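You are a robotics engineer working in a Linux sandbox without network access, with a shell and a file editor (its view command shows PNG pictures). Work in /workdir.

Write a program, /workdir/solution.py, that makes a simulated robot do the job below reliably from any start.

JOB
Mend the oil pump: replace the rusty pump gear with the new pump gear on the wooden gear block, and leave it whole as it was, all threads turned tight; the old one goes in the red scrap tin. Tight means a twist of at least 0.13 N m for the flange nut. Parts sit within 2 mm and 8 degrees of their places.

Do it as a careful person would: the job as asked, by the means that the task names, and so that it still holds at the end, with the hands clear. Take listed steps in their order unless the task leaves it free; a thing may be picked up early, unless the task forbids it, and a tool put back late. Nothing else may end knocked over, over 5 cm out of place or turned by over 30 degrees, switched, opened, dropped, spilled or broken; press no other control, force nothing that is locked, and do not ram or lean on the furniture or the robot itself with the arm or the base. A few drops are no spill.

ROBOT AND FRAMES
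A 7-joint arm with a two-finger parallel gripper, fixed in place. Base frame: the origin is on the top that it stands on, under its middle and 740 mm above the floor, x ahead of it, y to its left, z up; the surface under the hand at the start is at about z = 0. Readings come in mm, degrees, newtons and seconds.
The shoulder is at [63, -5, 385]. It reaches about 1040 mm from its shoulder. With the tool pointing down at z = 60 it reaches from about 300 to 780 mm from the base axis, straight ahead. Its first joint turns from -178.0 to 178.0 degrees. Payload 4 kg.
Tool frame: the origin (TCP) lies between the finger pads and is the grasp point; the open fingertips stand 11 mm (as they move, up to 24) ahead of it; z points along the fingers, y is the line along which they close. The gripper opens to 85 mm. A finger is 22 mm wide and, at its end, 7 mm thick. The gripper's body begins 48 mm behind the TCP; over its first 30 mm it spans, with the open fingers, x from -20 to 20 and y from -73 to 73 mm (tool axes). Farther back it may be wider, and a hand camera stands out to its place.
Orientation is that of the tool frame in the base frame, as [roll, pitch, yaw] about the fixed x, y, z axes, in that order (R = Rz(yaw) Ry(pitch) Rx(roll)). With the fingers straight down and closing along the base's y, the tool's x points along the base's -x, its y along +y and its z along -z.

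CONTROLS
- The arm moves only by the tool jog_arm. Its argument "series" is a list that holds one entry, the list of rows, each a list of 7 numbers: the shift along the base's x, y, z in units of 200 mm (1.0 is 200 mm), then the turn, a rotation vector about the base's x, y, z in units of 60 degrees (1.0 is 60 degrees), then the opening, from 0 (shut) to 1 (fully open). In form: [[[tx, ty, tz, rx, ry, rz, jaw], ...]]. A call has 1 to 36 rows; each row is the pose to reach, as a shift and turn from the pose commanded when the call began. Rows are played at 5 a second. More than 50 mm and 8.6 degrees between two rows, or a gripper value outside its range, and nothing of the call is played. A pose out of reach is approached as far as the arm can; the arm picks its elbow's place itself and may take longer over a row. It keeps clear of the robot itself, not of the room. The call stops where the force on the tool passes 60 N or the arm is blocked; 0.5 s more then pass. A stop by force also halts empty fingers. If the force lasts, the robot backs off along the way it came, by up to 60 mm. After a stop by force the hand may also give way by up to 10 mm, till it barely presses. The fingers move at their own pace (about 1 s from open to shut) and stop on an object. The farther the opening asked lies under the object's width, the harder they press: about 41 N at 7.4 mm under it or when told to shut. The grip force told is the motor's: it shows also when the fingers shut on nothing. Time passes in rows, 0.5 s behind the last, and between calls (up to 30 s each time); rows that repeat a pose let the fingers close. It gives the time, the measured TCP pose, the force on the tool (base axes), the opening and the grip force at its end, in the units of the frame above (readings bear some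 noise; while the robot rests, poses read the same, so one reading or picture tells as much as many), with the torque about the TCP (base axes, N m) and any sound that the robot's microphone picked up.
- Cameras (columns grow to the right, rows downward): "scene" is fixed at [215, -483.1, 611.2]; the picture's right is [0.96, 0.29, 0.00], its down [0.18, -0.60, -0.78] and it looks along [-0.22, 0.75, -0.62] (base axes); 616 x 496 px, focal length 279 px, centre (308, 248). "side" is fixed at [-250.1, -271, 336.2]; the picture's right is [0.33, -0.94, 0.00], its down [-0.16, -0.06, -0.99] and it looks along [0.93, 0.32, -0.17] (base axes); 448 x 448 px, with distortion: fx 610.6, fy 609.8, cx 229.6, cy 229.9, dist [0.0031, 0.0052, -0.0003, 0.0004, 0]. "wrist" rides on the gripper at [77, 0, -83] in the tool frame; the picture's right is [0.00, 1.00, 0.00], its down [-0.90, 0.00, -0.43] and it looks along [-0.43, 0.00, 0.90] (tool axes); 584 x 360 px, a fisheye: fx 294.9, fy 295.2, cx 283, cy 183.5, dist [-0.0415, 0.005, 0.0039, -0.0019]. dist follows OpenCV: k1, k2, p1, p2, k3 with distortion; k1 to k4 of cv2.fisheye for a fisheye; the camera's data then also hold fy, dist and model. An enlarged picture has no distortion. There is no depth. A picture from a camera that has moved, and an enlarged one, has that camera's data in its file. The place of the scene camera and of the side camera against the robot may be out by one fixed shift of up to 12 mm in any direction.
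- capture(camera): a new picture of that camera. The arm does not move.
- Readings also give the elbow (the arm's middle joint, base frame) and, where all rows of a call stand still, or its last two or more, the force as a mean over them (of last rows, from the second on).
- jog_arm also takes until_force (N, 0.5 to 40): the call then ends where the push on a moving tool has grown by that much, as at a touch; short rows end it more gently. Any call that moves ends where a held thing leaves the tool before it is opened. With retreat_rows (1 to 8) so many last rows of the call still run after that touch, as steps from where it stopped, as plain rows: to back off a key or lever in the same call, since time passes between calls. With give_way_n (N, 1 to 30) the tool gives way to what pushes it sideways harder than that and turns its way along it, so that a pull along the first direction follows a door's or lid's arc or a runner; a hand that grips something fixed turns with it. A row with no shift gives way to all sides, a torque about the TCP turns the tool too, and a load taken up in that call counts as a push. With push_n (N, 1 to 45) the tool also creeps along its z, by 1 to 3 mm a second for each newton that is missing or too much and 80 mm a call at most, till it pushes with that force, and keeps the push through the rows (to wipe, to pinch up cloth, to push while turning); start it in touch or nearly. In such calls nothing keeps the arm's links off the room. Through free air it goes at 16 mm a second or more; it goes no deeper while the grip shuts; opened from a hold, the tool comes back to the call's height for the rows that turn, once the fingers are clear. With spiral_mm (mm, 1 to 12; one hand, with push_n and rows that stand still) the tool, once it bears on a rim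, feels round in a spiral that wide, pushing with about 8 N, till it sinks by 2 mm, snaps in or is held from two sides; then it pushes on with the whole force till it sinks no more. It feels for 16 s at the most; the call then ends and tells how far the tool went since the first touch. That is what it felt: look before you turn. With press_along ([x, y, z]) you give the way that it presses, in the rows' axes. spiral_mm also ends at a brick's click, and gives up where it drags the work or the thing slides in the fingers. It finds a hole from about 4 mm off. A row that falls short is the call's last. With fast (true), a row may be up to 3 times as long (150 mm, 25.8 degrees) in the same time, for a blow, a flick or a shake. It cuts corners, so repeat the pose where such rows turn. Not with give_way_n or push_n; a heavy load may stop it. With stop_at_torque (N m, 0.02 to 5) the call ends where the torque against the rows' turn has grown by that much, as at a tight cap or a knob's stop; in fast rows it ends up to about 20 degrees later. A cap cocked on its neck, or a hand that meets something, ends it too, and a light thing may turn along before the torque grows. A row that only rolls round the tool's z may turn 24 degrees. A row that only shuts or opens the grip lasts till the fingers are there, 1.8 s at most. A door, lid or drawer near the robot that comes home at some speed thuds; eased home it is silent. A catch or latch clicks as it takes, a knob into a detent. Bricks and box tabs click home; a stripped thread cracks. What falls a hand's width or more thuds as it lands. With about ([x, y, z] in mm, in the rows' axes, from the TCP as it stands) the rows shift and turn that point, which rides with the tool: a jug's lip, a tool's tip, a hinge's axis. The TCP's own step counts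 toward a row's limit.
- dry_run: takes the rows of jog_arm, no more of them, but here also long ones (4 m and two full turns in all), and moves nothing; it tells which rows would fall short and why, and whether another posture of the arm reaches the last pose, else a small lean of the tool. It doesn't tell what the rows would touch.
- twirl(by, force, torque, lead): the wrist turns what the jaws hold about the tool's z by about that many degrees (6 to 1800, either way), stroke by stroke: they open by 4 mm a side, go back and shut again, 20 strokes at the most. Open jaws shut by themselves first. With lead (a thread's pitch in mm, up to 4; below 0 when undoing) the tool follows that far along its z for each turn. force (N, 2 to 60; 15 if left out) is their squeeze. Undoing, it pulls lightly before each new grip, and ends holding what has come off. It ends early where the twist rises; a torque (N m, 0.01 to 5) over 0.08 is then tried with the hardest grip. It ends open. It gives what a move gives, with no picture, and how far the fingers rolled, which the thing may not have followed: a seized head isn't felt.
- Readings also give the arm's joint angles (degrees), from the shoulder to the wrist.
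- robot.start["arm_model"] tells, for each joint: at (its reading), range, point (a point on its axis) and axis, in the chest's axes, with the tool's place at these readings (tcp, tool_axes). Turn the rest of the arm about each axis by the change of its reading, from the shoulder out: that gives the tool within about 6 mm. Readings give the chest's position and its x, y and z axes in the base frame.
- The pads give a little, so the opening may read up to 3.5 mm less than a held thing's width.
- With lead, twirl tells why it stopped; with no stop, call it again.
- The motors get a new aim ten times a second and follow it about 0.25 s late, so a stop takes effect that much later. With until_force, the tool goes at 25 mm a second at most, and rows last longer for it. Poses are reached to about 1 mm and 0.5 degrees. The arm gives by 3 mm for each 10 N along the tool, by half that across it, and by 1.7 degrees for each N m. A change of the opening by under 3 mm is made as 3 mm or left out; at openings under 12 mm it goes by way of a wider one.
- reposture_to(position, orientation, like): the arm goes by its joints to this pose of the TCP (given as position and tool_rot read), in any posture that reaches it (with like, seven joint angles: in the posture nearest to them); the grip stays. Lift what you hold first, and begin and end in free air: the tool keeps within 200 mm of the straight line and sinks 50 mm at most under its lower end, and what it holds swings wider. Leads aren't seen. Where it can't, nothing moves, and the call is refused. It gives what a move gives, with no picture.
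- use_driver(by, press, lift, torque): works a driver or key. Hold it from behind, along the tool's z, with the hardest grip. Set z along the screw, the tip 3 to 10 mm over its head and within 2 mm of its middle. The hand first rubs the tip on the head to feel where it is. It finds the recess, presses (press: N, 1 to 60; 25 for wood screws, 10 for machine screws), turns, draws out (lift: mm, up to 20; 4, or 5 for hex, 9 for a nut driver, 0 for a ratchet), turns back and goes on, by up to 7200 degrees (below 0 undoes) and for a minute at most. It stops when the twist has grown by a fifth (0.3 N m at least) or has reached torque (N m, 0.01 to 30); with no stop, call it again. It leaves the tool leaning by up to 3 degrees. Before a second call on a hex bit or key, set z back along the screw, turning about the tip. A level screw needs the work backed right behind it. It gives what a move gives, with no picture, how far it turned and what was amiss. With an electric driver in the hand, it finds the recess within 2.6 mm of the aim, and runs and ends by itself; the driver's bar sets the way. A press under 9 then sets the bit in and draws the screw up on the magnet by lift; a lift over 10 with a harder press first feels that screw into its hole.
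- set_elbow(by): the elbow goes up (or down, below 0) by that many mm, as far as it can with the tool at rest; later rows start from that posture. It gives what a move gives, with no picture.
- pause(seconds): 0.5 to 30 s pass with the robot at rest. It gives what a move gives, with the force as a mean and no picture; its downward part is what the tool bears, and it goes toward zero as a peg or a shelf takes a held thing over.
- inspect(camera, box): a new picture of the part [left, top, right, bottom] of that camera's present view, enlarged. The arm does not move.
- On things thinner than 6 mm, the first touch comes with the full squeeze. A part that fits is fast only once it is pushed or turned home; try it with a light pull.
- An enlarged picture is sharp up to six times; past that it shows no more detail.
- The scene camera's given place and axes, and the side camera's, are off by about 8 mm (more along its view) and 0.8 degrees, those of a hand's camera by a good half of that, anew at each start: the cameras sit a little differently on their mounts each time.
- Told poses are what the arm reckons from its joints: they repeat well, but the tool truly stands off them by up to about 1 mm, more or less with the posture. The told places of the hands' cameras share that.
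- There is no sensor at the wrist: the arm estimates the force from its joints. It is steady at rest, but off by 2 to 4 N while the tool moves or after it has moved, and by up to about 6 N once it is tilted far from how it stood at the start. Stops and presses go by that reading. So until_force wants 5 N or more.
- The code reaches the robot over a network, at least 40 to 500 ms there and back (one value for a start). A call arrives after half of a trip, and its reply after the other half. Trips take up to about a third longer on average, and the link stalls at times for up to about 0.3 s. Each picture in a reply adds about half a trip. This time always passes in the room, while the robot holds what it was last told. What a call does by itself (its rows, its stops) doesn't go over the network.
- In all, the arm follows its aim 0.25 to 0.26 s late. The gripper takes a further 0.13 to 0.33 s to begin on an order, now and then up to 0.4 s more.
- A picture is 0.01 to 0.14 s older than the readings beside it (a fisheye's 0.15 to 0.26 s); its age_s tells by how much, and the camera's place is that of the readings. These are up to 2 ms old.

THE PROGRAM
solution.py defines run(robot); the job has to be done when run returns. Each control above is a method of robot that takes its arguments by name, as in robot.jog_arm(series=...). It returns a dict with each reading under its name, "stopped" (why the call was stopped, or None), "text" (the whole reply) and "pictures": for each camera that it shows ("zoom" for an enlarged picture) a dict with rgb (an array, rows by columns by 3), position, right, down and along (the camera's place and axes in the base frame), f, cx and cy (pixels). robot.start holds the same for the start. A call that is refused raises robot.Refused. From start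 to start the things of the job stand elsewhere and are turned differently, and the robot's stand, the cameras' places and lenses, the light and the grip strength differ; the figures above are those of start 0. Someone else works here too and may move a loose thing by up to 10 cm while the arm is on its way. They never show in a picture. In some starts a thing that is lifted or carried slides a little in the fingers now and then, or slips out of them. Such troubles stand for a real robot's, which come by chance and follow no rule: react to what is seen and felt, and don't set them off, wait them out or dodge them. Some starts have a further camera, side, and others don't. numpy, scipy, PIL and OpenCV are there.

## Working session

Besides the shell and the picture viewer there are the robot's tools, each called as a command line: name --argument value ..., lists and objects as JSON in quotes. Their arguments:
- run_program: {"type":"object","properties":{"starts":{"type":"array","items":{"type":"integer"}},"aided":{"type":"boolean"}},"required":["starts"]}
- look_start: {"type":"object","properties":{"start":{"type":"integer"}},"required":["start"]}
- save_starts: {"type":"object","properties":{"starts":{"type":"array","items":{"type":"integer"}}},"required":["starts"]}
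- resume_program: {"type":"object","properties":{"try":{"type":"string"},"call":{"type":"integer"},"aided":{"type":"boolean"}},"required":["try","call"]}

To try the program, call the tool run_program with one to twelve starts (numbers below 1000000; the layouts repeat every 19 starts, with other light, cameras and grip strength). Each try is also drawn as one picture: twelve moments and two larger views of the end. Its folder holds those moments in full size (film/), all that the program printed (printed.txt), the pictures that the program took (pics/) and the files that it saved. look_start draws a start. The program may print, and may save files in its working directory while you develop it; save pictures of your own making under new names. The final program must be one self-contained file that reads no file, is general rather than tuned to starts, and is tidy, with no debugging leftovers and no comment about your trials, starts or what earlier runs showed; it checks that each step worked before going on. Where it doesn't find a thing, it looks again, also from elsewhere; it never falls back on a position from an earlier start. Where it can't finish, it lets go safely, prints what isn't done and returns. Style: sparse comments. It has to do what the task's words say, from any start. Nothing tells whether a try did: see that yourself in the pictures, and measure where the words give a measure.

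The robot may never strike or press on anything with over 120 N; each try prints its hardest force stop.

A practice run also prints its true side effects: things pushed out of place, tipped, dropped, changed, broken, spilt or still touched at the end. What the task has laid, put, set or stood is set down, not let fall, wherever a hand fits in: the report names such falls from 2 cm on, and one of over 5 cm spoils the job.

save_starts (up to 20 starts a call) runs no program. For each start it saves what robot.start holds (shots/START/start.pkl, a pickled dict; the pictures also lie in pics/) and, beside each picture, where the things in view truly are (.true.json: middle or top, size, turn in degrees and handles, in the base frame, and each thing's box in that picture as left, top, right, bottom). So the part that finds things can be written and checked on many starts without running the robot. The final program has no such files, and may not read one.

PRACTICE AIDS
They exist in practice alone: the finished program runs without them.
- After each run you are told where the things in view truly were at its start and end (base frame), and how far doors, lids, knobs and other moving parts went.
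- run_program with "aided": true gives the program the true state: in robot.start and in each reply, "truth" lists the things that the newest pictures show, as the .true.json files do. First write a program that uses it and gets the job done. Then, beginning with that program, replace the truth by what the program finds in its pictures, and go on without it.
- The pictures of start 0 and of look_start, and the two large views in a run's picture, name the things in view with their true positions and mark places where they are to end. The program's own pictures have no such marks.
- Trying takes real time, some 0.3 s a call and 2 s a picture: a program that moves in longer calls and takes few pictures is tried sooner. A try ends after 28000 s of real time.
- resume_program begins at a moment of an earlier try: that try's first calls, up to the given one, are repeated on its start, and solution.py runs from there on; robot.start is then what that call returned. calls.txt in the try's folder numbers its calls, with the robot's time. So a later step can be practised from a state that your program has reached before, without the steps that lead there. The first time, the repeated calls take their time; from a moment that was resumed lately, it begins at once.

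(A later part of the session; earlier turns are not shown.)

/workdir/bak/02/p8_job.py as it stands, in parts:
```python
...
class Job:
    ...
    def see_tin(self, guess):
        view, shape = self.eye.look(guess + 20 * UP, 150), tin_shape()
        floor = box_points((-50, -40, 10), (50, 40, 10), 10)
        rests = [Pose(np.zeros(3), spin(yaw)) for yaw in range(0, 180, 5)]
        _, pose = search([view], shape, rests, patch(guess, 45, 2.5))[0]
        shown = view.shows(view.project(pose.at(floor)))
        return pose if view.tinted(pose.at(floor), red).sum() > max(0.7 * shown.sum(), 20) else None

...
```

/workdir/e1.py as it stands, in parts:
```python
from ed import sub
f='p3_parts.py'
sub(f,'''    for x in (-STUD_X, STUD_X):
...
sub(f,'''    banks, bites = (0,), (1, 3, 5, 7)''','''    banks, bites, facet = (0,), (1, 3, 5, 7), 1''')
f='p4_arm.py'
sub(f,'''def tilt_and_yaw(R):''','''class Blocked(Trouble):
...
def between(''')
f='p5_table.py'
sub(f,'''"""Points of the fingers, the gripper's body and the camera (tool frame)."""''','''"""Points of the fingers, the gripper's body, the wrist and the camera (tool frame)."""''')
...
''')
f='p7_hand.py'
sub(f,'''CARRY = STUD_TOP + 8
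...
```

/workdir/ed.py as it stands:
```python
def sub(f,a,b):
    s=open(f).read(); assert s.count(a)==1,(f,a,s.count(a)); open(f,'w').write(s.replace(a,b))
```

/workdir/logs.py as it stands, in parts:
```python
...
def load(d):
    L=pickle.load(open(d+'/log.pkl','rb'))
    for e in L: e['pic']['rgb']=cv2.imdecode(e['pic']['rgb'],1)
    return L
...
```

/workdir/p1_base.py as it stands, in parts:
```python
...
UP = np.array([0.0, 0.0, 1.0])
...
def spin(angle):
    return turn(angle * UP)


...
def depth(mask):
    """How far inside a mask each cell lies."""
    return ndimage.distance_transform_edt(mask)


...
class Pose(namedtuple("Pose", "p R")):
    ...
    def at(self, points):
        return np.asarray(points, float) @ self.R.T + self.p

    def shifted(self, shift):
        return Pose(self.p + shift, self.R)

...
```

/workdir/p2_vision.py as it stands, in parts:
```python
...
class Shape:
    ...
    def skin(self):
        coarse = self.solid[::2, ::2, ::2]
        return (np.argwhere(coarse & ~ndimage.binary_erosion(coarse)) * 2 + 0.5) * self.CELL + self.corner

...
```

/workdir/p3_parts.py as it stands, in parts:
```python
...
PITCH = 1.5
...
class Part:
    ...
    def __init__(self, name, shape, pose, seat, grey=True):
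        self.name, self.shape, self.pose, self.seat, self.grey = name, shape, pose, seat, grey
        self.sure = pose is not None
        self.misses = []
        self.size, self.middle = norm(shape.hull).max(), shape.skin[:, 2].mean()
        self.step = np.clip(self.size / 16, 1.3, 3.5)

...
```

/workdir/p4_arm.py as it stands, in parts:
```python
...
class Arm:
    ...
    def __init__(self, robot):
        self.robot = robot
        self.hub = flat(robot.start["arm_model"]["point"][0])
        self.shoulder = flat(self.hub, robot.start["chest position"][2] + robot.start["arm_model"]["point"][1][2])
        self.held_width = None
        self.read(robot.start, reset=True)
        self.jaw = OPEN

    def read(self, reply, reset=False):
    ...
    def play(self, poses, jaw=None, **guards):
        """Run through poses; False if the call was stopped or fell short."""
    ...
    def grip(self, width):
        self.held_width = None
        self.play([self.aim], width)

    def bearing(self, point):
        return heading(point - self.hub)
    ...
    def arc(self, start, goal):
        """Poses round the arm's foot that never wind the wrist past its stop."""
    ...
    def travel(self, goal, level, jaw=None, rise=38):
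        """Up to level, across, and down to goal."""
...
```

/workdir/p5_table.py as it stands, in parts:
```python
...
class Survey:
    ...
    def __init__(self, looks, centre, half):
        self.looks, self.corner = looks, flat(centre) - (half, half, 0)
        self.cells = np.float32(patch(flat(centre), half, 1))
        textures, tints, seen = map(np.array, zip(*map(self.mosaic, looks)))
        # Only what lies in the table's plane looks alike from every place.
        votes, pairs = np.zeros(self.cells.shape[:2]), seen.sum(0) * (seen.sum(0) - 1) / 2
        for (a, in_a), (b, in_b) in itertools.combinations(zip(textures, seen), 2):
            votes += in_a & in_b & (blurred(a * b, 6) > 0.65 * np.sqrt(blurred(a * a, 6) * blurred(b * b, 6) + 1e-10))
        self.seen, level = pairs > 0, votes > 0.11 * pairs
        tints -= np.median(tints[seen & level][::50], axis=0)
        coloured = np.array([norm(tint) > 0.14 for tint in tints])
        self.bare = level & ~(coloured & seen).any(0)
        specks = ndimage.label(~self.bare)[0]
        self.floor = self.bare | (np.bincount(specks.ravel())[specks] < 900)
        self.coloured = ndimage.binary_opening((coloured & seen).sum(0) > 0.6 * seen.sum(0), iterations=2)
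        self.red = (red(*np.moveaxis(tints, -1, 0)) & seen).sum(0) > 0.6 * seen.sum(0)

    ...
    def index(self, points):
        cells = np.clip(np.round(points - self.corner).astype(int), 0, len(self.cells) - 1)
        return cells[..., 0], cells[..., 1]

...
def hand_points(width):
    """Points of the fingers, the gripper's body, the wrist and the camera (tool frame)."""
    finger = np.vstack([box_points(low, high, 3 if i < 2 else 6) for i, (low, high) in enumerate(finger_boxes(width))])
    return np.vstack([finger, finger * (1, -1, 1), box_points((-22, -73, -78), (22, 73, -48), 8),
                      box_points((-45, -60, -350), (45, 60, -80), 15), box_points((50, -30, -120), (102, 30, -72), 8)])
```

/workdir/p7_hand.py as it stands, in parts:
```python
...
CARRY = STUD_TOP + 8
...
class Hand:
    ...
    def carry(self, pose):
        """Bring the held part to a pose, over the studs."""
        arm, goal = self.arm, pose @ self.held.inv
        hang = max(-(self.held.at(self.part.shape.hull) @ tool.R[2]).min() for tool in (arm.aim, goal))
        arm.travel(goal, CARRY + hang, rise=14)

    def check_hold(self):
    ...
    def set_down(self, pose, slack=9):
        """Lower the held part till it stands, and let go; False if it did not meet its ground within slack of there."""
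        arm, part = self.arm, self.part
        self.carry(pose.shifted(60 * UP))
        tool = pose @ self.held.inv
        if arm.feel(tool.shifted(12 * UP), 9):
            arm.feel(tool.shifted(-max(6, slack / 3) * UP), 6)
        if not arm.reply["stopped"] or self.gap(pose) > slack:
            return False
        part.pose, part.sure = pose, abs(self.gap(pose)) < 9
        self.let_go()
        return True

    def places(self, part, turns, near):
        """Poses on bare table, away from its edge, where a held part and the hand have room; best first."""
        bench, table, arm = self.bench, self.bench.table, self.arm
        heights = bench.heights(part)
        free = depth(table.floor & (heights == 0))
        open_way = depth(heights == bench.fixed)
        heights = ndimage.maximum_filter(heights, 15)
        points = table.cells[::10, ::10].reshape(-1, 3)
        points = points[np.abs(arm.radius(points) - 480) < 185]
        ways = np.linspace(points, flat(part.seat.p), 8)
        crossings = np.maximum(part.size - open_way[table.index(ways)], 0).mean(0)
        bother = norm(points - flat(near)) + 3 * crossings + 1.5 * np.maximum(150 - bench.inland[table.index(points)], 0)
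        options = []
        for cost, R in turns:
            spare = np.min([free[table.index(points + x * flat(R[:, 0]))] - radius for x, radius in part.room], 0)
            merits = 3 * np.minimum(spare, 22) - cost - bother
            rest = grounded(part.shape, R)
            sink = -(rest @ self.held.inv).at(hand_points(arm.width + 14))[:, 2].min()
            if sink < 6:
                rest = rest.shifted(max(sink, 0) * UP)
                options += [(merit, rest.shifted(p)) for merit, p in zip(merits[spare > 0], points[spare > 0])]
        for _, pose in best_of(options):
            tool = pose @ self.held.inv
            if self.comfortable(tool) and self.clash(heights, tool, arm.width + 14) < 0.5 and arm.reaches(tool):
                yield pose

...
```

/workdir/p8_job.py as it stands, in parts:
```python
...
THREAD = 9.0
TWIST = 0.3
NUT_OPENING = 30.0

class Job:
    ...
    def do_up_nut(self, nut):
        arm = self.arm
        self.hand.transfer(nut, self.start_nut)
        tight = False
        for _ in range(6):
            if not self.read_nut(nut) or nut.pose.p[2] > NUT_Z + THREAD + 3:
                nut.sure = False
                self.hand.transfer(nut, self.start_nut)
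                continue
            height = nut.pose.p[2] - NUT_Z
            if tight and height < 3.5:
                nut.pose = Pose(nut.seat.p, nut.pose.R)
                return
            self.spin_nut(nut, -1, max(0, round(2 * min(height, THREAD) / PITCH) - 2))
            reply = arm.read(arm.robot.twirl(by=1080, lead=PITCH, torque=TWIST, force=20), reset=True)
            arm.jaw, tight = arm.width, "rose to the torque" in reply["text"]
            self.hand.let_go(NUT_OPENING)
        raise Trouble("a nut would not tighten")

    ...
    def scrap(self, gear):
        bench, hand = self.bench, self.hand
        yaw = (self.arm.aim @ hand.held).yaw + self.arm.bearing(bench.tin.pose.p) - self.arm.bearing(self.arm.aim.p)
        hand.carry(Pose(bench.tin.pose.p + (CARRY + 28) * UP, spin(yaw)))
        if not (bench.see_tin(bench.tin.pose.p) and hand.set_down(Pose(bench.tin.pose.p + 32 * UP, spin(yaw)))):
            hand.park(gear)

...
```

View /workdir/v/a.png

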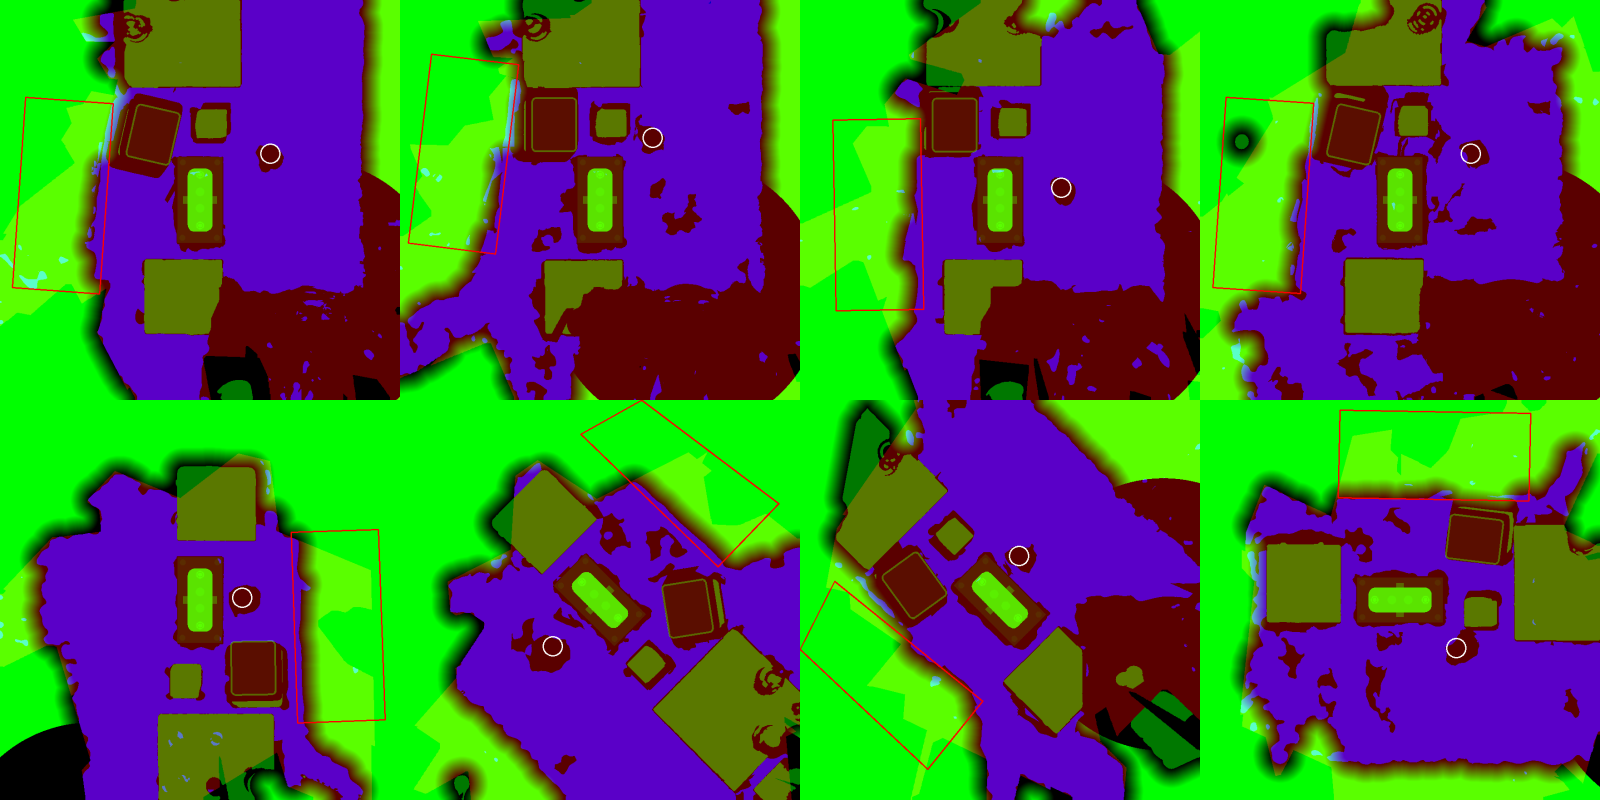

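```bash
cd /workdir && python - <<'E'
from ed import sub
sub('p5_table.py','''        specks = ndimage.label(~self.bare)[0]
        self.floor = self.bare | (np.bincount(specks.ravel())[specks] < 900)
''','''        floor = ndimage.binary_fill_holes(self.bare) & (votes > 0) & ~(coloured & seen).any(0)
        specks = ndimage.label(~floor)[0]
        self.floor = floor | (np.bincount(specks.ravel())[specks] < 900)
''')
sub('p7_hand.py','''        free = depth(table.floor & (heights == 0))
        open_way''','''        free = np.minimum(depth(table.floor & (heights == 0)), bench.inland - 15)
        open_way''')
sub('p7_hand.py','''        """Bring the held part to a pose, over the studs."""
        arm, goal = self.arm, pose @ self.held.inv
        hang = max(-(self.held.at(self.part.shape.hull) @ tool.R[2]).min() for tool in (arm.aim, goal))
        arm.travel(goal, CARRY + hang, rise=14)
''','''        """Bring the held part to a pose, no higher than what is on the way asks for."""
        arm, table, goal = self.arm, self.bench.table, pose @ self.held.inv
        heights = ndimage.maximum_filter(np.maximum(self.bench.heights(self.part), 50 * ~table.floor), 41)
        heights = np.clip(heights + 15, 25, CARRY)
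        points = np.vstack([self.held.at(self.part.shape.skin[::10]), hand_points(round(arm.width))])
        level = max((heights[table.index(tool.at(points))] - points @ tool.R[2]).max() for tool in [arm.aim] + arm.arc(arm.aim, goal))
        arm.travel(goal, level, rise=14)
''')
sub('p7_hand.py','self.carry(pose.shifted(60 * UP))','self.carry(pose.shifted(40 * UP))')
sub('p8_job.py','''        tight = False
        for _ in range(6):''','''        tight, twist = False, TWIST
        for _ in range(10):''')
sub('p8_job.py','''            reply = arm.read(arm.robot.twirl(by=1080, lead=PITCH, torque=TWIST, force=20), reset=True)
            arm.jaw, tight = arm.width, "rose to the torque" in reply["text"]
''','''            # Weak fingers slip round the nut before they reach the full twist.
            twist = max(min(twist, arm.squeeze * NUT_LEVER), LEAST_TWIST)
            reply = arm.read(arm.robot.twirl(by=1080, lead=PITCH, torque=twist, force=20), reset=True)
            arm.jaw, tight, twist = arm.width, "rose to the torque" in reply["text"], twist - 0.04
''')
sub('p8_job.py','TWIST = 0.3\n','TWIST, LEAST_TWIST = 0.3, 0.19\nNUT_LEVER = 0.011\n')
sub('p4_arm.py','''        self.play([self.aim], width)
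''','''        self.play([self.aim], width)
        self.squeeze = max(self.squeeze, self.reply["grasp_force"])
''')
sub('p4_arm.py','''        self.held_width = None
        self.read(robot.start, reset=True)''','''        self.held_width, self.squeeze = None, 0.0
        self.read(robot.start, reset=True)''')
E
python - <<'E'
import pickle,glob,re,numpy as np
rows=[]
for d in sorted(glob.glob('/workdir/runs/0*')):
    try: L=pickle.load(open(d+'/log.pkl','rb'))
    except Exception: continue
    g=[e[2]['grasp_force'] for e in L if isinstance(e[2],dict) and e[2].get('grasp_force',0)>1]
    tw=[(e[1].get('torque'),bool(e[2]['stopped']),int(e[2]['fingers rolled']),e[2]['strokes']) for e in L if e[0]=='twirl']
    if g and tw and np.median(g)<28: rows.append((round(np.median(g),1),max(g),d[-11:],tw[:4]))
for r in sorted(rows): print(*r)
E
```

```text
19.8 20.6 020_start14 [(0.3, True, 440, 5), (0.3, False, 720, 5), (0.3, True, 352, 5)]
19.8 20.7 028_start73 [(0.3, False, 745, 6), (0.3, False, 1000, 7), (0.3, False, 821, 7), (0.3, False, 821, 7)]
20.7 21.6 028_start61 [(0.3, True, 381, 4), (0.3, True, 538, 7)]
21.8 22.5 028_start67 [(0.3, True, 369, 6), (0.3, False, 605, 6), (0.3, False, 851, 8), (0.3, False, 540, 6)]
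23.7 24.8 /018_start9 [(0.25, True, 551, 6), (0.25, True, 554, 6)]
24.8 25.6 025_start50 [(0.3, True, 358, 6), (0.3, True, 354, 6)]
24.8 25.7 023_start50 [(0.3, True, 374, 6), (0.3, True, 359, 5)]
25.8 26.5 025_start56 [(0.3, True, 353, 5), (0.3, True, 361, 5)]
25.8 26.5 028_start70 [(0.3, True, 361, 5), (0.3, True, 375, 5)]
26.7 27.4 027_start60 [(0.3, True, 374, 5), (0.3, True, 360, 4)]
26.8 27.5 022_start40 [(0.3, True, 360, 6), (0.3, True, 364, 6)]
26.8 27.5 025_start43 [(0.3, True, 364, 5), (0.3, True, 354, 5)]
27.7 28.6 028_start68 [(0.3, True, 354, 5), (0.3, False, 670, 8), (0.3, True, 210, 4)]
27.8 28.5 022_start51 [(0.3, True, 361, 5), (0.3, False, 720, 5), (0.3, False, 720, 5), (0.3, True, 214, 3)]
27.8 28.7 028_start74 [(0.3, True, 368, 5), (0.3, True, 374, 5)]
```

```bash
cd /workdir && python - <<'E'
from ed import sub
sub('p7_hand.py','np.clip(heights + 15, 25, CARRY)','np.clip(heights + 15, self.part.leeway, CARRY)')
sub('p7_hand.py','self.carry(pose.shifted(40 * UP))','self.carry(pose.shifted(part.leeway * UP))')
sub('p3_parts.py','''        self.step = np.clip(self.size / 16, 1.3, 3.5)''','''        self.step, self.leeway = np.clip(self.size / 16, 1.3, 3.5), max(30, 0.85 * self.size)''')
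sub('p8_job.py','''        if not (bench.see_tin(bench.tin.pose.p) and hand.set_down(Pose(bench.tin.pose.p + 32 * UP, spin(yaw)))):''','''        if not (bench.see_tin(bench.tin.pose.p) and hand.set_down(Pose(bench.tin.pose.p + 32 * UP, spin(yaw)))):''')
E
grep -n "def set_down" -A14 p7_hand.py; timeout 500 python t35.py 028_start68 025_start55 028_start73 028_start70
```

```text
172:    def set_down(self, pose, slack=9):
173-        """Lower the held part till it stands, and let go; False if it did not meet its ground within slack of there."""
174-        arm, part = self.arm, self.part
175-        self.carry(pose.shifted(part.leeway * UP))
176-        tool = pose @ self.held.inv
177-        if arm.feel(tool.shifted(12 * UP), 9):
178-            arm.feel(tool.shifted(-max(6, slack / 3) * UP), 6)
179-        if not arm.reply["stopped"] or self.gap(pose) > slack:
180-            return False
181-        part.pose, part.sure = pose, abs(self.gap(pose)) < 9
182-        self.let_go()
183-        return True
184-
185-    def places(self, part, turns, near):
186-        """Poses on bare table, away from its edge, where a held part and the hand have room; best first."""
028_start68 9 room 42894 gear err 1
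025_start55 9 room 19238 gear err 3
028_start73 6 room 30635 gear err 2
028_start70 6 room 41321 gear err 0
```

View /workdir/v/a.png

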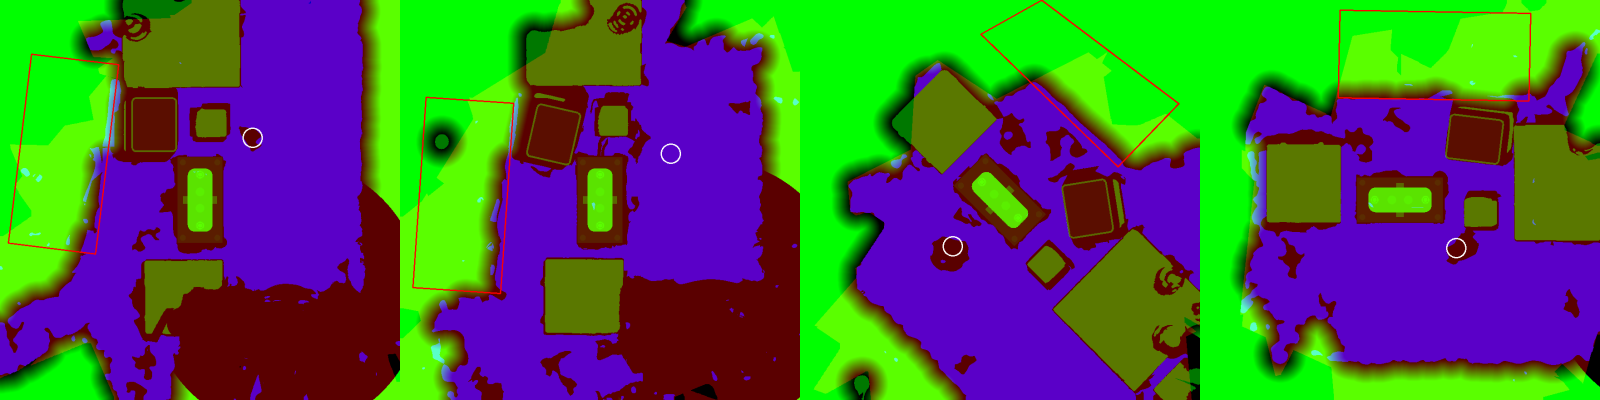

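```bash
cd /workdir && ls && wc -l p[0-9]_*.py && cat build.py
```

```text
aided.py
bak
build.py
dev.py
e1.py
ed.py
exp.py
gv.py
js.py
lib0.py
lib1.py
ll.py
logs.py
mont.py
moved.py
p1_base.py
p2_vision.py
p3_parts.py
p4_arm.py
p5_table.py
p6_bench.py
p7_hand.py
p8_job.py
pic.py
pics
replay.py
rp.py
runs
shim.py
shots
slips.py
solution.py
start0
t1.py
t10.py
t11.py
t12.py
t13.py
t14.py
t15.py
t16.py
t17.py
t18.py
t19.py
t2.py
t20.py
t21.py
t22.py
t23.py
t24.py
t25.py
t26.py
t27.py
t28.py
t29.py
t3.py
t30.py
t31.py
t32.py
t33.py
t34.py
t35.py
t4.py
t5.py
t6.py
t7.py
t8.py
t9.py
tr.sh
traced.py
tt.sh
v
  104 p1_base.py
  327 p2_vision.py
  237 p3_parts.py
  202 p4_arm.py
   76 p5_table.py
  247 p6_bench.py
  295 p7_hand.py
  234 p8_job.py
 1722 total
import glob,sys
src='\n\n\n'.join(open(f).read().strip('\n') for f in sorted(glob.glob('/workdir/p[0-9]_*.py')))+'\n'
o=dict(FAULT='{}',MOST='5',SEED='0',EXTRA=''); o.update(a.split('=',1) for a in sys.argv[1:] if '=' in a)
if 'final' not in sys.argv:
    src+='FAULT=%(FAULT)s; MOST=%(MOST)s; SEED=%(SEED)s\n'%o+open('/workdir/shim.py').read().replace('exec(TRACED)',open('/workdir/traced.py').read()+(open(o['EXTRA']).read() if o['EXTRA'] else ''))
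compile(src,'solution.py','exec'); open('/workdir/solution.py','w').write(src); print(len(src.splitlines()),'lines')
```

```bash
cd /workdir && mkdir -p bak/07 && cp p[0-9]_*.py shim.py traced.py bak/07/ && cat p1_base.py p2_vision.py
```

```text
"""Mend the oil pump: take it apart, swap the rusty gear for the new one, and rebuild it."""
import itertools
from collections import namedtuple
from functools import cached_property, lru_cache

import cv2
import numpy as np
from scipy import ndimage
from scipy.spatial.transform import Rotation

UP = np.array([0.0, 0.0, 1.0])
EYE = np.eye(3)
OPEN = 85.0


class Trouble(Exception):
    """The job cannot go on."""


# ---------------------------------------------------------------- geometry

def wrap(angle, period=360):
    return (angle + period / 2) % period - period / 2


def unit(angle):
    return np.array([np.cos(np.radians(angle)), np.sin(np.radians(angle)), 0.0])


def heading(v):
    return float(np.degrees(np.arctan2(v[1], v[0])))


def flat(p, z=0.0):
    return np.array([p[0], p[1], z], float)


def norm(v):
    return np.linalg.norm(v, axis=-1)


def turn(v):
    return Rotation.from_rotvec(np.asarray(v, float), degrees=True).as_matrix()


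def rotvec(R):
    return Rotation.from_matrix(R).as_rotvec(degrees=True)


def spin(angle):
    return turn(angle * UP)


def lean(axis):
    return float(np.degrees(np.arccos(np.clip(axis[2], -1, 1))))


def down(yaw):
    """Tool axes with the fingers straight down and the camera on the side of yaw."""
    return np.column_stack([unit(yaw), unit(yaw - 90), -UP])


def blurred(image, sigma):
    return cv2.GaussianBlur(np.float32(image), (0, 0), sigma)


def depth(mask):
    """How far inside a mask each cell lies."""
    return ndimage.distance_transform_edt(mask)


def grown(mask, radius):
    return depth(~mask) <= radius


def grid(*axes):
    return np.stack(np.meshgrid(*axes, indexing="ij"), -1).reshape(-1, len(axes)).astype(float)


def box_points(low, high, step):
    return grid(*[np.linspace(a, b, int(np.ceil((b - a) / step)) + 1) for a, b in zip(low, high)])


class Pose(namedtuple("Pose", "p R")):
    def __matmul__(self, other):
        return Pose(self.at(other.p), self.R @ other.R)

    def at(self, points):
        return np.asarray(points, float) @ self.R.T + self.p

    def shifted(self, shift):
        return Pose(self.p + shift, self.R)

    @property
    def inv(self):
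        return Pose(-self.R.T @ self.p, self.R.T)

    @property
    def yaw(self):
        return heading(self.R[:, 0])

    @property
    def axis(self):
        return self.R[:, 2]


# ---------------------------------------------------------------- shapes

def circle(radius, x=0.0, y=0.0, corners=40, start=0.0):
    a = np.radians(start + np.arange(corners) * 360 / corners)
    return np.column_stack([x + radius * np.cos(a), y + radius * np.sin(a)])


def rounded(length, width, radius):
    a = np.radians(np.linspace(0, 90, 7))
    quarter = np.column_stack([length / 2 + radius * (np.cos(a) - 1), width / 2 + radius * (np.sin(a) - 1)])
    return np.vstack([quarter, quarter[::-1] * [-1, 1], -quarter, quarter[::-1] * [1, -1]])


class Shape:
    """A solid made of prisms, with the edges that a camera sees of it."""
    CELL = 0.5

    def __init__(self, half, low, high, spacing):
        self.corner = np.array([-half[0] - 1.0, -half[1] - 1.0, low - 1.0])
        size = np.array([2 * half[0], 2 * half[1], high - low]) + 2
        self.solid = np.zeros(np.ceil(size / self.CELL).astype(int), bool)
        self.spacing = spacing
        self.points, self.tangents = np.zeros((0, 3)), np.zeros((0, 3))
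        self.cylinders = []
        self.hull = np.zeros((0, 3))

    def fill(self, outline, z0, z1, solid=True):
        mask = np.zeros(self.solid.shape[:2], np.uint8)
        cells = (outline - self.corner[:2]) / self.CELL - 0.5
        cv2.fillPoly(mask, [np.round(cells[:, ::-1] * 16).astype(np.int32)], 1, shift=4)
        mask = (cv2.erode if solid else cv2.dilate)(mask, np.ones((3, 3), np.uint8))
        k0, k1 = ((np.array([z0 + 0.4, z1 - 0.4]) - self.corner[2]) / self.CELL).round().astype(int)
        self.solid[mask > 0, max(k0 - 2 * (not solid), 0):k1 + 2 * (not solid)] = solid
        if solid:
            self.hull = np.vstack([self.hull] + [np.c_[outline, np.full(len(outline), z)] for z in (z0, z1)])

    @cached_property
    def skin(self):
        coarse = self.solid[::2, ::2, ::2]
        return (np.argwhere(coarse & ~ndimage.binary_erosion(coarse)) * 2 + 0.5) * self.CELL + self.corner

    def stroke(self, path):
        path = np.asarray(path, float)
        steps = np.diff(path, axis=0)
        ends = np.r_[0, np.cumsum(norm(steps))]
        count = max(1, round(ends[-1] / self.spacing))
        along = (np.arange(count) + 0.5) * ends[-1] / count
        i = np.searchsorted(ends, along) - 1
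        tangents = steps[i] / norm(steps[i])[:, None]
        self.points = np.vstack([self.points, path[i] + tangents * (along - ends[i])[:, None]])
        self.tangents = np.vstack([self.tangents, tangents])

    def ring(self, outline, *heights):
        for z in heights:
            self.stroke([(x, y, z) for x, y in np.vstack([outline, outline[:1]])])

    def cylinder(self, radius, z0, z1, x=0.0):
        self.fill(circle(radius, x), z0, z1)
        self.cylinders.append((x, radius, np.arange(z0 + 1, z1 - 0.5, self.spacing)))

    def edges(self, eye, most):
        """Edge points and their directions that are in sight from eye (own frame)."""
        points, tangents = [self.points], [self.tangents]
        for x, radius, heights in self.cylinders:
            d = eye[:2] - (x, 0)
            if norm(d) > 3 * radius:
                for side in (-1, 1):
                    foot = radius * unit(heading(d) + side * np.degrees(np.arccos(radius / norm(d)))) + (x, 0, 0)
                    points.append(foot + heights[:, None] * UP)
                    tangents.append(np.tile(UP, (len(heights), 1)))
        some = slice(None, None, len(self.points) // (2 * most) + 1)
        points, tangents = np.vstack(points)[some], np.vstack(tangents)[some]
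        rays = (eye - points) / norm(eye - points)[:, None]
        probes = points[:, None] + rays[:, None] * (0.8 + np.arange(30) ** 1.22)[:, None]
        cells = np.clip(((probes - self.corner) / self.CELL).astype(int), 0, np.array(self.solid.shape) - 1)
        seen = ~self.solid[cells[..., 0], cells[..., 1], cells[..., 2]].any(1)
        seen &= np.abs((rays * tangents).sum(1)) < 0.96
        return points[seen], tangents[seen]


# ---------------------------------------------------------------- pictures

def finger_tip(width):
    """How far the fingertips stand ahead of the TCP."""
    return 24.3 - 57.15 * (1 - np.sqrt(1 - (width / 114.3 - 0.103) ** 2))


def finger_boxes(width):
    """Boxes (tool frame) round the pad, the finger and the links on the +y side."""
    y, z = width / 2, finger_tip(width)
    return [((-11, y, z - 38), (11, y + 7, z)),
            ((-8, y + 7, z - 45), (8, y + 15, z - 3)),
            ((-20, y, z - 60), (20, y + 30, z - 36)),
            ((-20, min(y, 12), -85), (20, max(y + 32, 62), z - 55))]


class View:
    """A picture with its camera and its field of edge directions."""

    def __init__(self, picture, mount=None, tool=None, width=None):
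        self.rgb = np.asarray(picture["rgb"])
        self.lens = {k: v for k, v in picture.items() if k != "rgb"}
        axes = np.column_stack([picture["right"], picture["down"], picture["along"]])
        self.told = Pose(np.array(picture["position"], float) if tool is None else tool.p,
                         Rotation.from_matrix(axes).as_matrix())
        self.camera = self.told if mount is None else self.told @ mount
        self.clear = np.ones(self.rgb.shape[:2], np.uint8)
        if tool is not None:
            self.hide_fingers(tool, width)
        self.height_at = None

    def hide_fingers(self, tool, width):
        for (low, high), side in itertools.product(finger_boxes(width), (1, -1)):
            pixels = self.project(tool.at(box_points(low, high, 15) * (1, side, 1)))
            cv2.fillConvexPoly(self.clear, cv2.convexHull(np.clip(pixels, -5000, 5000).astype(np.int32)), 0)
        self.clear = cv2.erode(self.clear, np.ones((9, 9), np.uint8))

    def project(self, points):
        return np.stack(lens_pixels(self.lens, *np.moveaxis(self.camera.inv.at(points), -1, 0)), -1)

    def scale(self, point):
        """Pixels per mm at a point."""
        return self.lens["f"] / max(self.camera.inv.at(point)[2], 20.0)

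    def sample(self, image, pixels):
        table = np.atleast_2d(pixels).astype(np.float32)
        values = cv2.remap(image, table.reshape(-1, *table.shape[-2:]), None, cv2.INTER_LINEAR)
        return values.reshape(pixels.shape[:-1] + image.shape[2:])

    def shows(self, pixels):
        h, w = self.clear.shape
        u, v = np.moveaxis(np.clip(pixels, -1, 9999).round().astype(int), -1, 0)
        return (u > 2) & (v > 2) & (u < w - 3) & (v < h - 3) & (self.clear[v.clip(0, h - 1), u.clip(0, w - 1)] > 0)

    def sees(self, points):
        """Which points are in the picture with nothing known before them."""
        seen = self.shows(self.project(points))
        if self.height_at:
            rays = points[:, None] + (self.camera.p - points)[:, None] * np.geomspace(0.015, 0.6, 16)[:, None]
            seen &= (self.height_at(rays) < rays[..., 2] + 1.5).all(1)
        return seen

    @lru_cache(maxsize=7)
    def tensor(self):
        image = blurred(np.log(np.float32(self.rgb) + 25), 1.0)
        gx, gy = (cv2.Sobel(image, cv2.CV_32F, *d, scale=1 / 8) for d in ((1, 0), (0, 1)))
        return np.dstack([(gx * gx - gy * gy).sum(2), 2 * (gx * gy).sum(2), (gx * gx + gy * gy).sum(2)]) * self.clear[..., None]

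    @lru_cache(maxsize=19)
    def field(self, blur):
        """Edge direction as a double-angle vector whose length saturates at 1."""
        tensor = blurred(self.tensor(), blur)
        power = tensor[..., 2]
        floor = 2 * np.median(power[self.clear > 0]) + 0.024 * np.sqrt(blurred(power, 2 * blur + 3))
        return tensor[..., :2] / (power + floor + 1e-5)[..., None]

    def field_at(self, point, blur):
        """The field, blurred by so many mm at a point."""
        return self.field(max(1.0, round(2 * blur * self.scale(point)) / 2))

    def outline(self, shape, pose, most=1000):
        """Edge points of a shape at a pose: place, pixel and normal in the picture."""
        points, tangents = shape.edges(pose.inv.at(self.camera.p), most)
        points = pose.at(points)
        pixels = self.project(points)
        along = self.project(points + 0.2 * tangents @ pose.R.T) - pixels
        return points, pixels, along[:, ::-1] * (-1, 1) / (norm(along)[:, None] + 1e-9)

    @lru_cache(maxsize=6)
    def colours(self):
        """Colours with the cast of the light taken out, as logarithms."""
        image = np.log(blurred(self.rgb, 0.8) + 6)
        tint = image - image.mean(2, keepdims=True)
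        lit = (self.clear > 0) & (image.mean(2) > 3.6)
        return image - np.median(tint[lit] if lit.any() else tint[0], axis=0)

    def vividness(self, points):
        colours = self.sample(self.colours(), self.project(points))
        return np.median(norm(colours - colours.mean(-1, keepdims=True)))

    def tinted(self, points, test):
        """Which points show a colour that passes a test of its red, green and blue logarithms."""
        pixels = self.project(points)
        return test(*np.moveaxis(self.sample(self.colours(), pixels), -1, 0)) & self.shows(pixels)


def green(r, g, b):
    return (g - r > 0.25) & (g > b)


def red(r, g, b):
    return (r - g > 0.55) & (g - b < 0.25)


def lens_pixels(lens, x, y, z):
    if lens.get("model") == "fisheye":
        r = np.hypot(x, y) + 1e-6
        t = np.arctan2(r, z)
        k = t * (1 + sum(float(c) * t ** (2 * i + 2) for i, c in enumerate(lens["dist"]))) / r
    else:
        k = 1 / np.maximum(z, 1e-3)
    return (x * k * float(lens["f"]) + float(lens["cx"] - 0.5),
            y * k * float(lens.get("fy", lens["f"])) + float(lens["cy"] - 0.5))


def doubled(normals):
    return np.column_stack([normals[:, 0] ** 2 - normals[:, 1] ** 2, 2 * normals[:, 0] * normals[:, 1]])


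def leverage(normals):
    """Weights for a field's values along an outline that give little credit to an even grain."""
    weights = doubled(normals) - 0.9 * doubled(normals).mean(0)
    return np.float32(weights / (weights * doubled(normals)).sum(1).mean())


def edge_gaps(view, shape, pose, reach):
    """For each edge point: the gap (mm) to the likeliest edge in the picture, its weight and its gradient."""
    points, pixels, normals = view.outline(shape, pose)
    seen = view.sees(points)
    points, pixels, normals = points[seen], pixels[seen], normals[seen]
    if len(points) < 8:
        return np.zeros((0, 3)), np.zeros((0, 3)), np.zeros(0), np.zeros(0)
    scale = view.scale(pose.p)
    span = max(2.0, reach * scale)
    steps = np.arange(-np.ceil(2 * span) - 1, np.ceil(2 * span) + 2)
    profile = (view.sample(view.field(1.0), pixels[:, None] + normals[:, None] * steps[:, None])
               * doubled(normals)[:, None]).sum(2)
    left, mid, right = profile[:, :-2], profile[:, 1:-1], profile[:, 2:]
    merit = mid * ((mid >= left) & (mid > right)) * np.exp(-0.5 * (steps[1:-1] / span) ** 2)
    best = np.arange(len(points)), merit.argmax(1)
    bend = np.minimum(left[best] + right[best] - 2 * mid[best], -1e-6)
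    gaps = steps[1:-1][best[1]] + np.clip(0.5 * (left[best] - right[best]) / bend, -0.5, 0.5)
    slopes = np.column_stack([((view.project(points + 0.1 * d) - pixels) * normals).sum(1) for d in EYE]) * 10
    return points, slopes / scale, gaps / scale, np.clip(merit[best], 0, 1) ** 2


def agreement(views, shape, pose):
    """How well the pictures bear out a shape at a pose: about 0 for chance, 1 at best."""
    total, count, wanted = 0.0, 0, 0
    for view in views:
        points, pixels, normals = view.outline(shape, pose)
        seen = view.sees(points)
        if seen.any():
            total += (view.sample(view.field_at(pose.p, 0.2), pixels[seen]) * leverage(normals[seen])).sum()
        count, wanted = count + seen.sum(), wanted + len(seen)
    return total / max(count, 0.4 * wanted, 1)


def patch(centre, half, step, axes=EYE[:2]):
    """A square of points round a centre."""
    offsets = np.arange(-round(half / step), round(half / step) + 1) * step
    return (grid(offsets, offsets) @ axes + centre).reshape(len(offsets), -1, 3)


def stack(places, heights):
    return np.concatenate([places + z * UP for z in heights], axis=1)


def best_of(rated, count=None):
    return sorted(rated, key=lambda item: -item[0])[:count]


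def search(views, shape, turns, places, most=140):
    """The likeliest pose of a shape for each turn among a patch of places, with its score; best first."""
    centre, blur = places.mean((0, 1)), 0.6 * norm(np.diff(places[:, 0], axis=0)).min()
    shifts = (places - centre).reshape(-1, 3)
    found = []
    for R in turns:
        pose, total, count = Pose(centre, R), np.zeros(len(shifts)), 1
        for view in views:
            points, _, normals = view.outline(shape, pose, most)
            if len(points):
                local, moved = np.float32(view.camera.inv.at(points)), np.float32(shifts @ view.camera.R)
                pixels = lens_pixels(view.lens, *[moved[:, i, None] + local[:, i] for i in range(3)])
                field = cv2.remap(view.field_at(centre, blur), *pixels, cv2.INTER_LINEAR)
                total += field.reshape(len(shifts), -1) @ leverage(normals).ravel()
                count += len(points)
        best = total.argmax()
        found.append((total[best] / count, pose.shifted(shifts[best])))
    return best_of(found)


def fit(views, shape, pose, slack, axes=EYE, reach=2.0):
    """Pull a shape's edges onto the pictures; slack: play in mm and degrees along and about axes."""
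    start, stiffness = pose, 1 / np.maximum(np.asarray(slack, float), 1e-3) ** 2
    for span in np.geomspace(reach, 0.35, 9):
        moved = np.r_[(pose.p - start.p) @ axes, rotvec(pose.R @ start.R.T) @ axes]
        normal, push = np.diag(stiffness), -stiffness * moved
        for view in views:
            points, slopes, gaps, weights = edge_gaps(view, shape, pose, span)
            rows = np.hstack([slopes @ axes, np.radians(np.cross(points - pose.p, slopes)) @ axes])
            weighted = rows.T * weights / (0.3 + span * span)
            normal, push = normal + weighted @ rows, push + weighted @ gaps
        step = np.linalg.solve(normal, push)
        pose = Pose(pose.p + axes @ step[:3], turn(axes @ step[3:]) @ pose.R)
    return pose


def calibrate(views, shape, pose, mount):
    """Find an upright shape's place and the hand camera's mount together."""
    nominal = mount
    turns, places = [spin(pose.yaw + a) for a in (-2, 0, 2)], stack(patch(pose.p, 24, 1.5), range(-20, 21, 4))
    seen = np.concatenate([search([view], shape, turns, places)[0][1].p for view in views])
    rows = np.vstack([np.c_[EYE[:, :2], -view.camera.R] for view in views])
    weights = np.ones(len(seen))
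    for _ in range(6):
        solution = np.linalg.lstsq(rows * weights[:, None], seen * weights, rcond=None)[0]
        weights = np.repeat(1 / (2 + norm((seen - rows @ solution).reshape(-1, 3))), 3)
    pose, mount = Pose(flat(solution), pose.R), mount @ Pose(solution[2:], EYE)
    stiffness = 1 / np.array([100, 100, 1e-3, 1e-3, 1e-3, 100, 6, 6, 6, 0.6, 0.6, 0.6]) ** 2
    for span in np.geomspace(3, 0.35, 14):
        error = nominal.inv @ mount
        normal, push = np.diag(stiffness), -stiffness * np.r_[np.zeros(6), error.p, rotvec(error.R)]
        for view in views:
            camera = view.camera = view.told @ mount
            points, slopes, gaps, weights = edge_gaps(view, shape, pose, span)
            rows = np.hstack([slopes, np.radians(np.cross(points - pose.p, slopes)), -slopes @ camera.R,
                              -np.radians(np.cross(points - camera.p, slopes)) @ camera.R])
            weighted = rows.T * weights / (0.3 + span * span)
            normal, push = normal + weighted @ rows, push + weighted @ gaps
        step = np.linalg.solve(normal, push)
        pose, mount = Pose(pose.p + step[:3], spin(step[5]) @ pose.R), mount @ Pose(step[6:9], turn(step[9:]))
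    for view in views:
        view.camera = view.told @ mount
    return pose, mount
```

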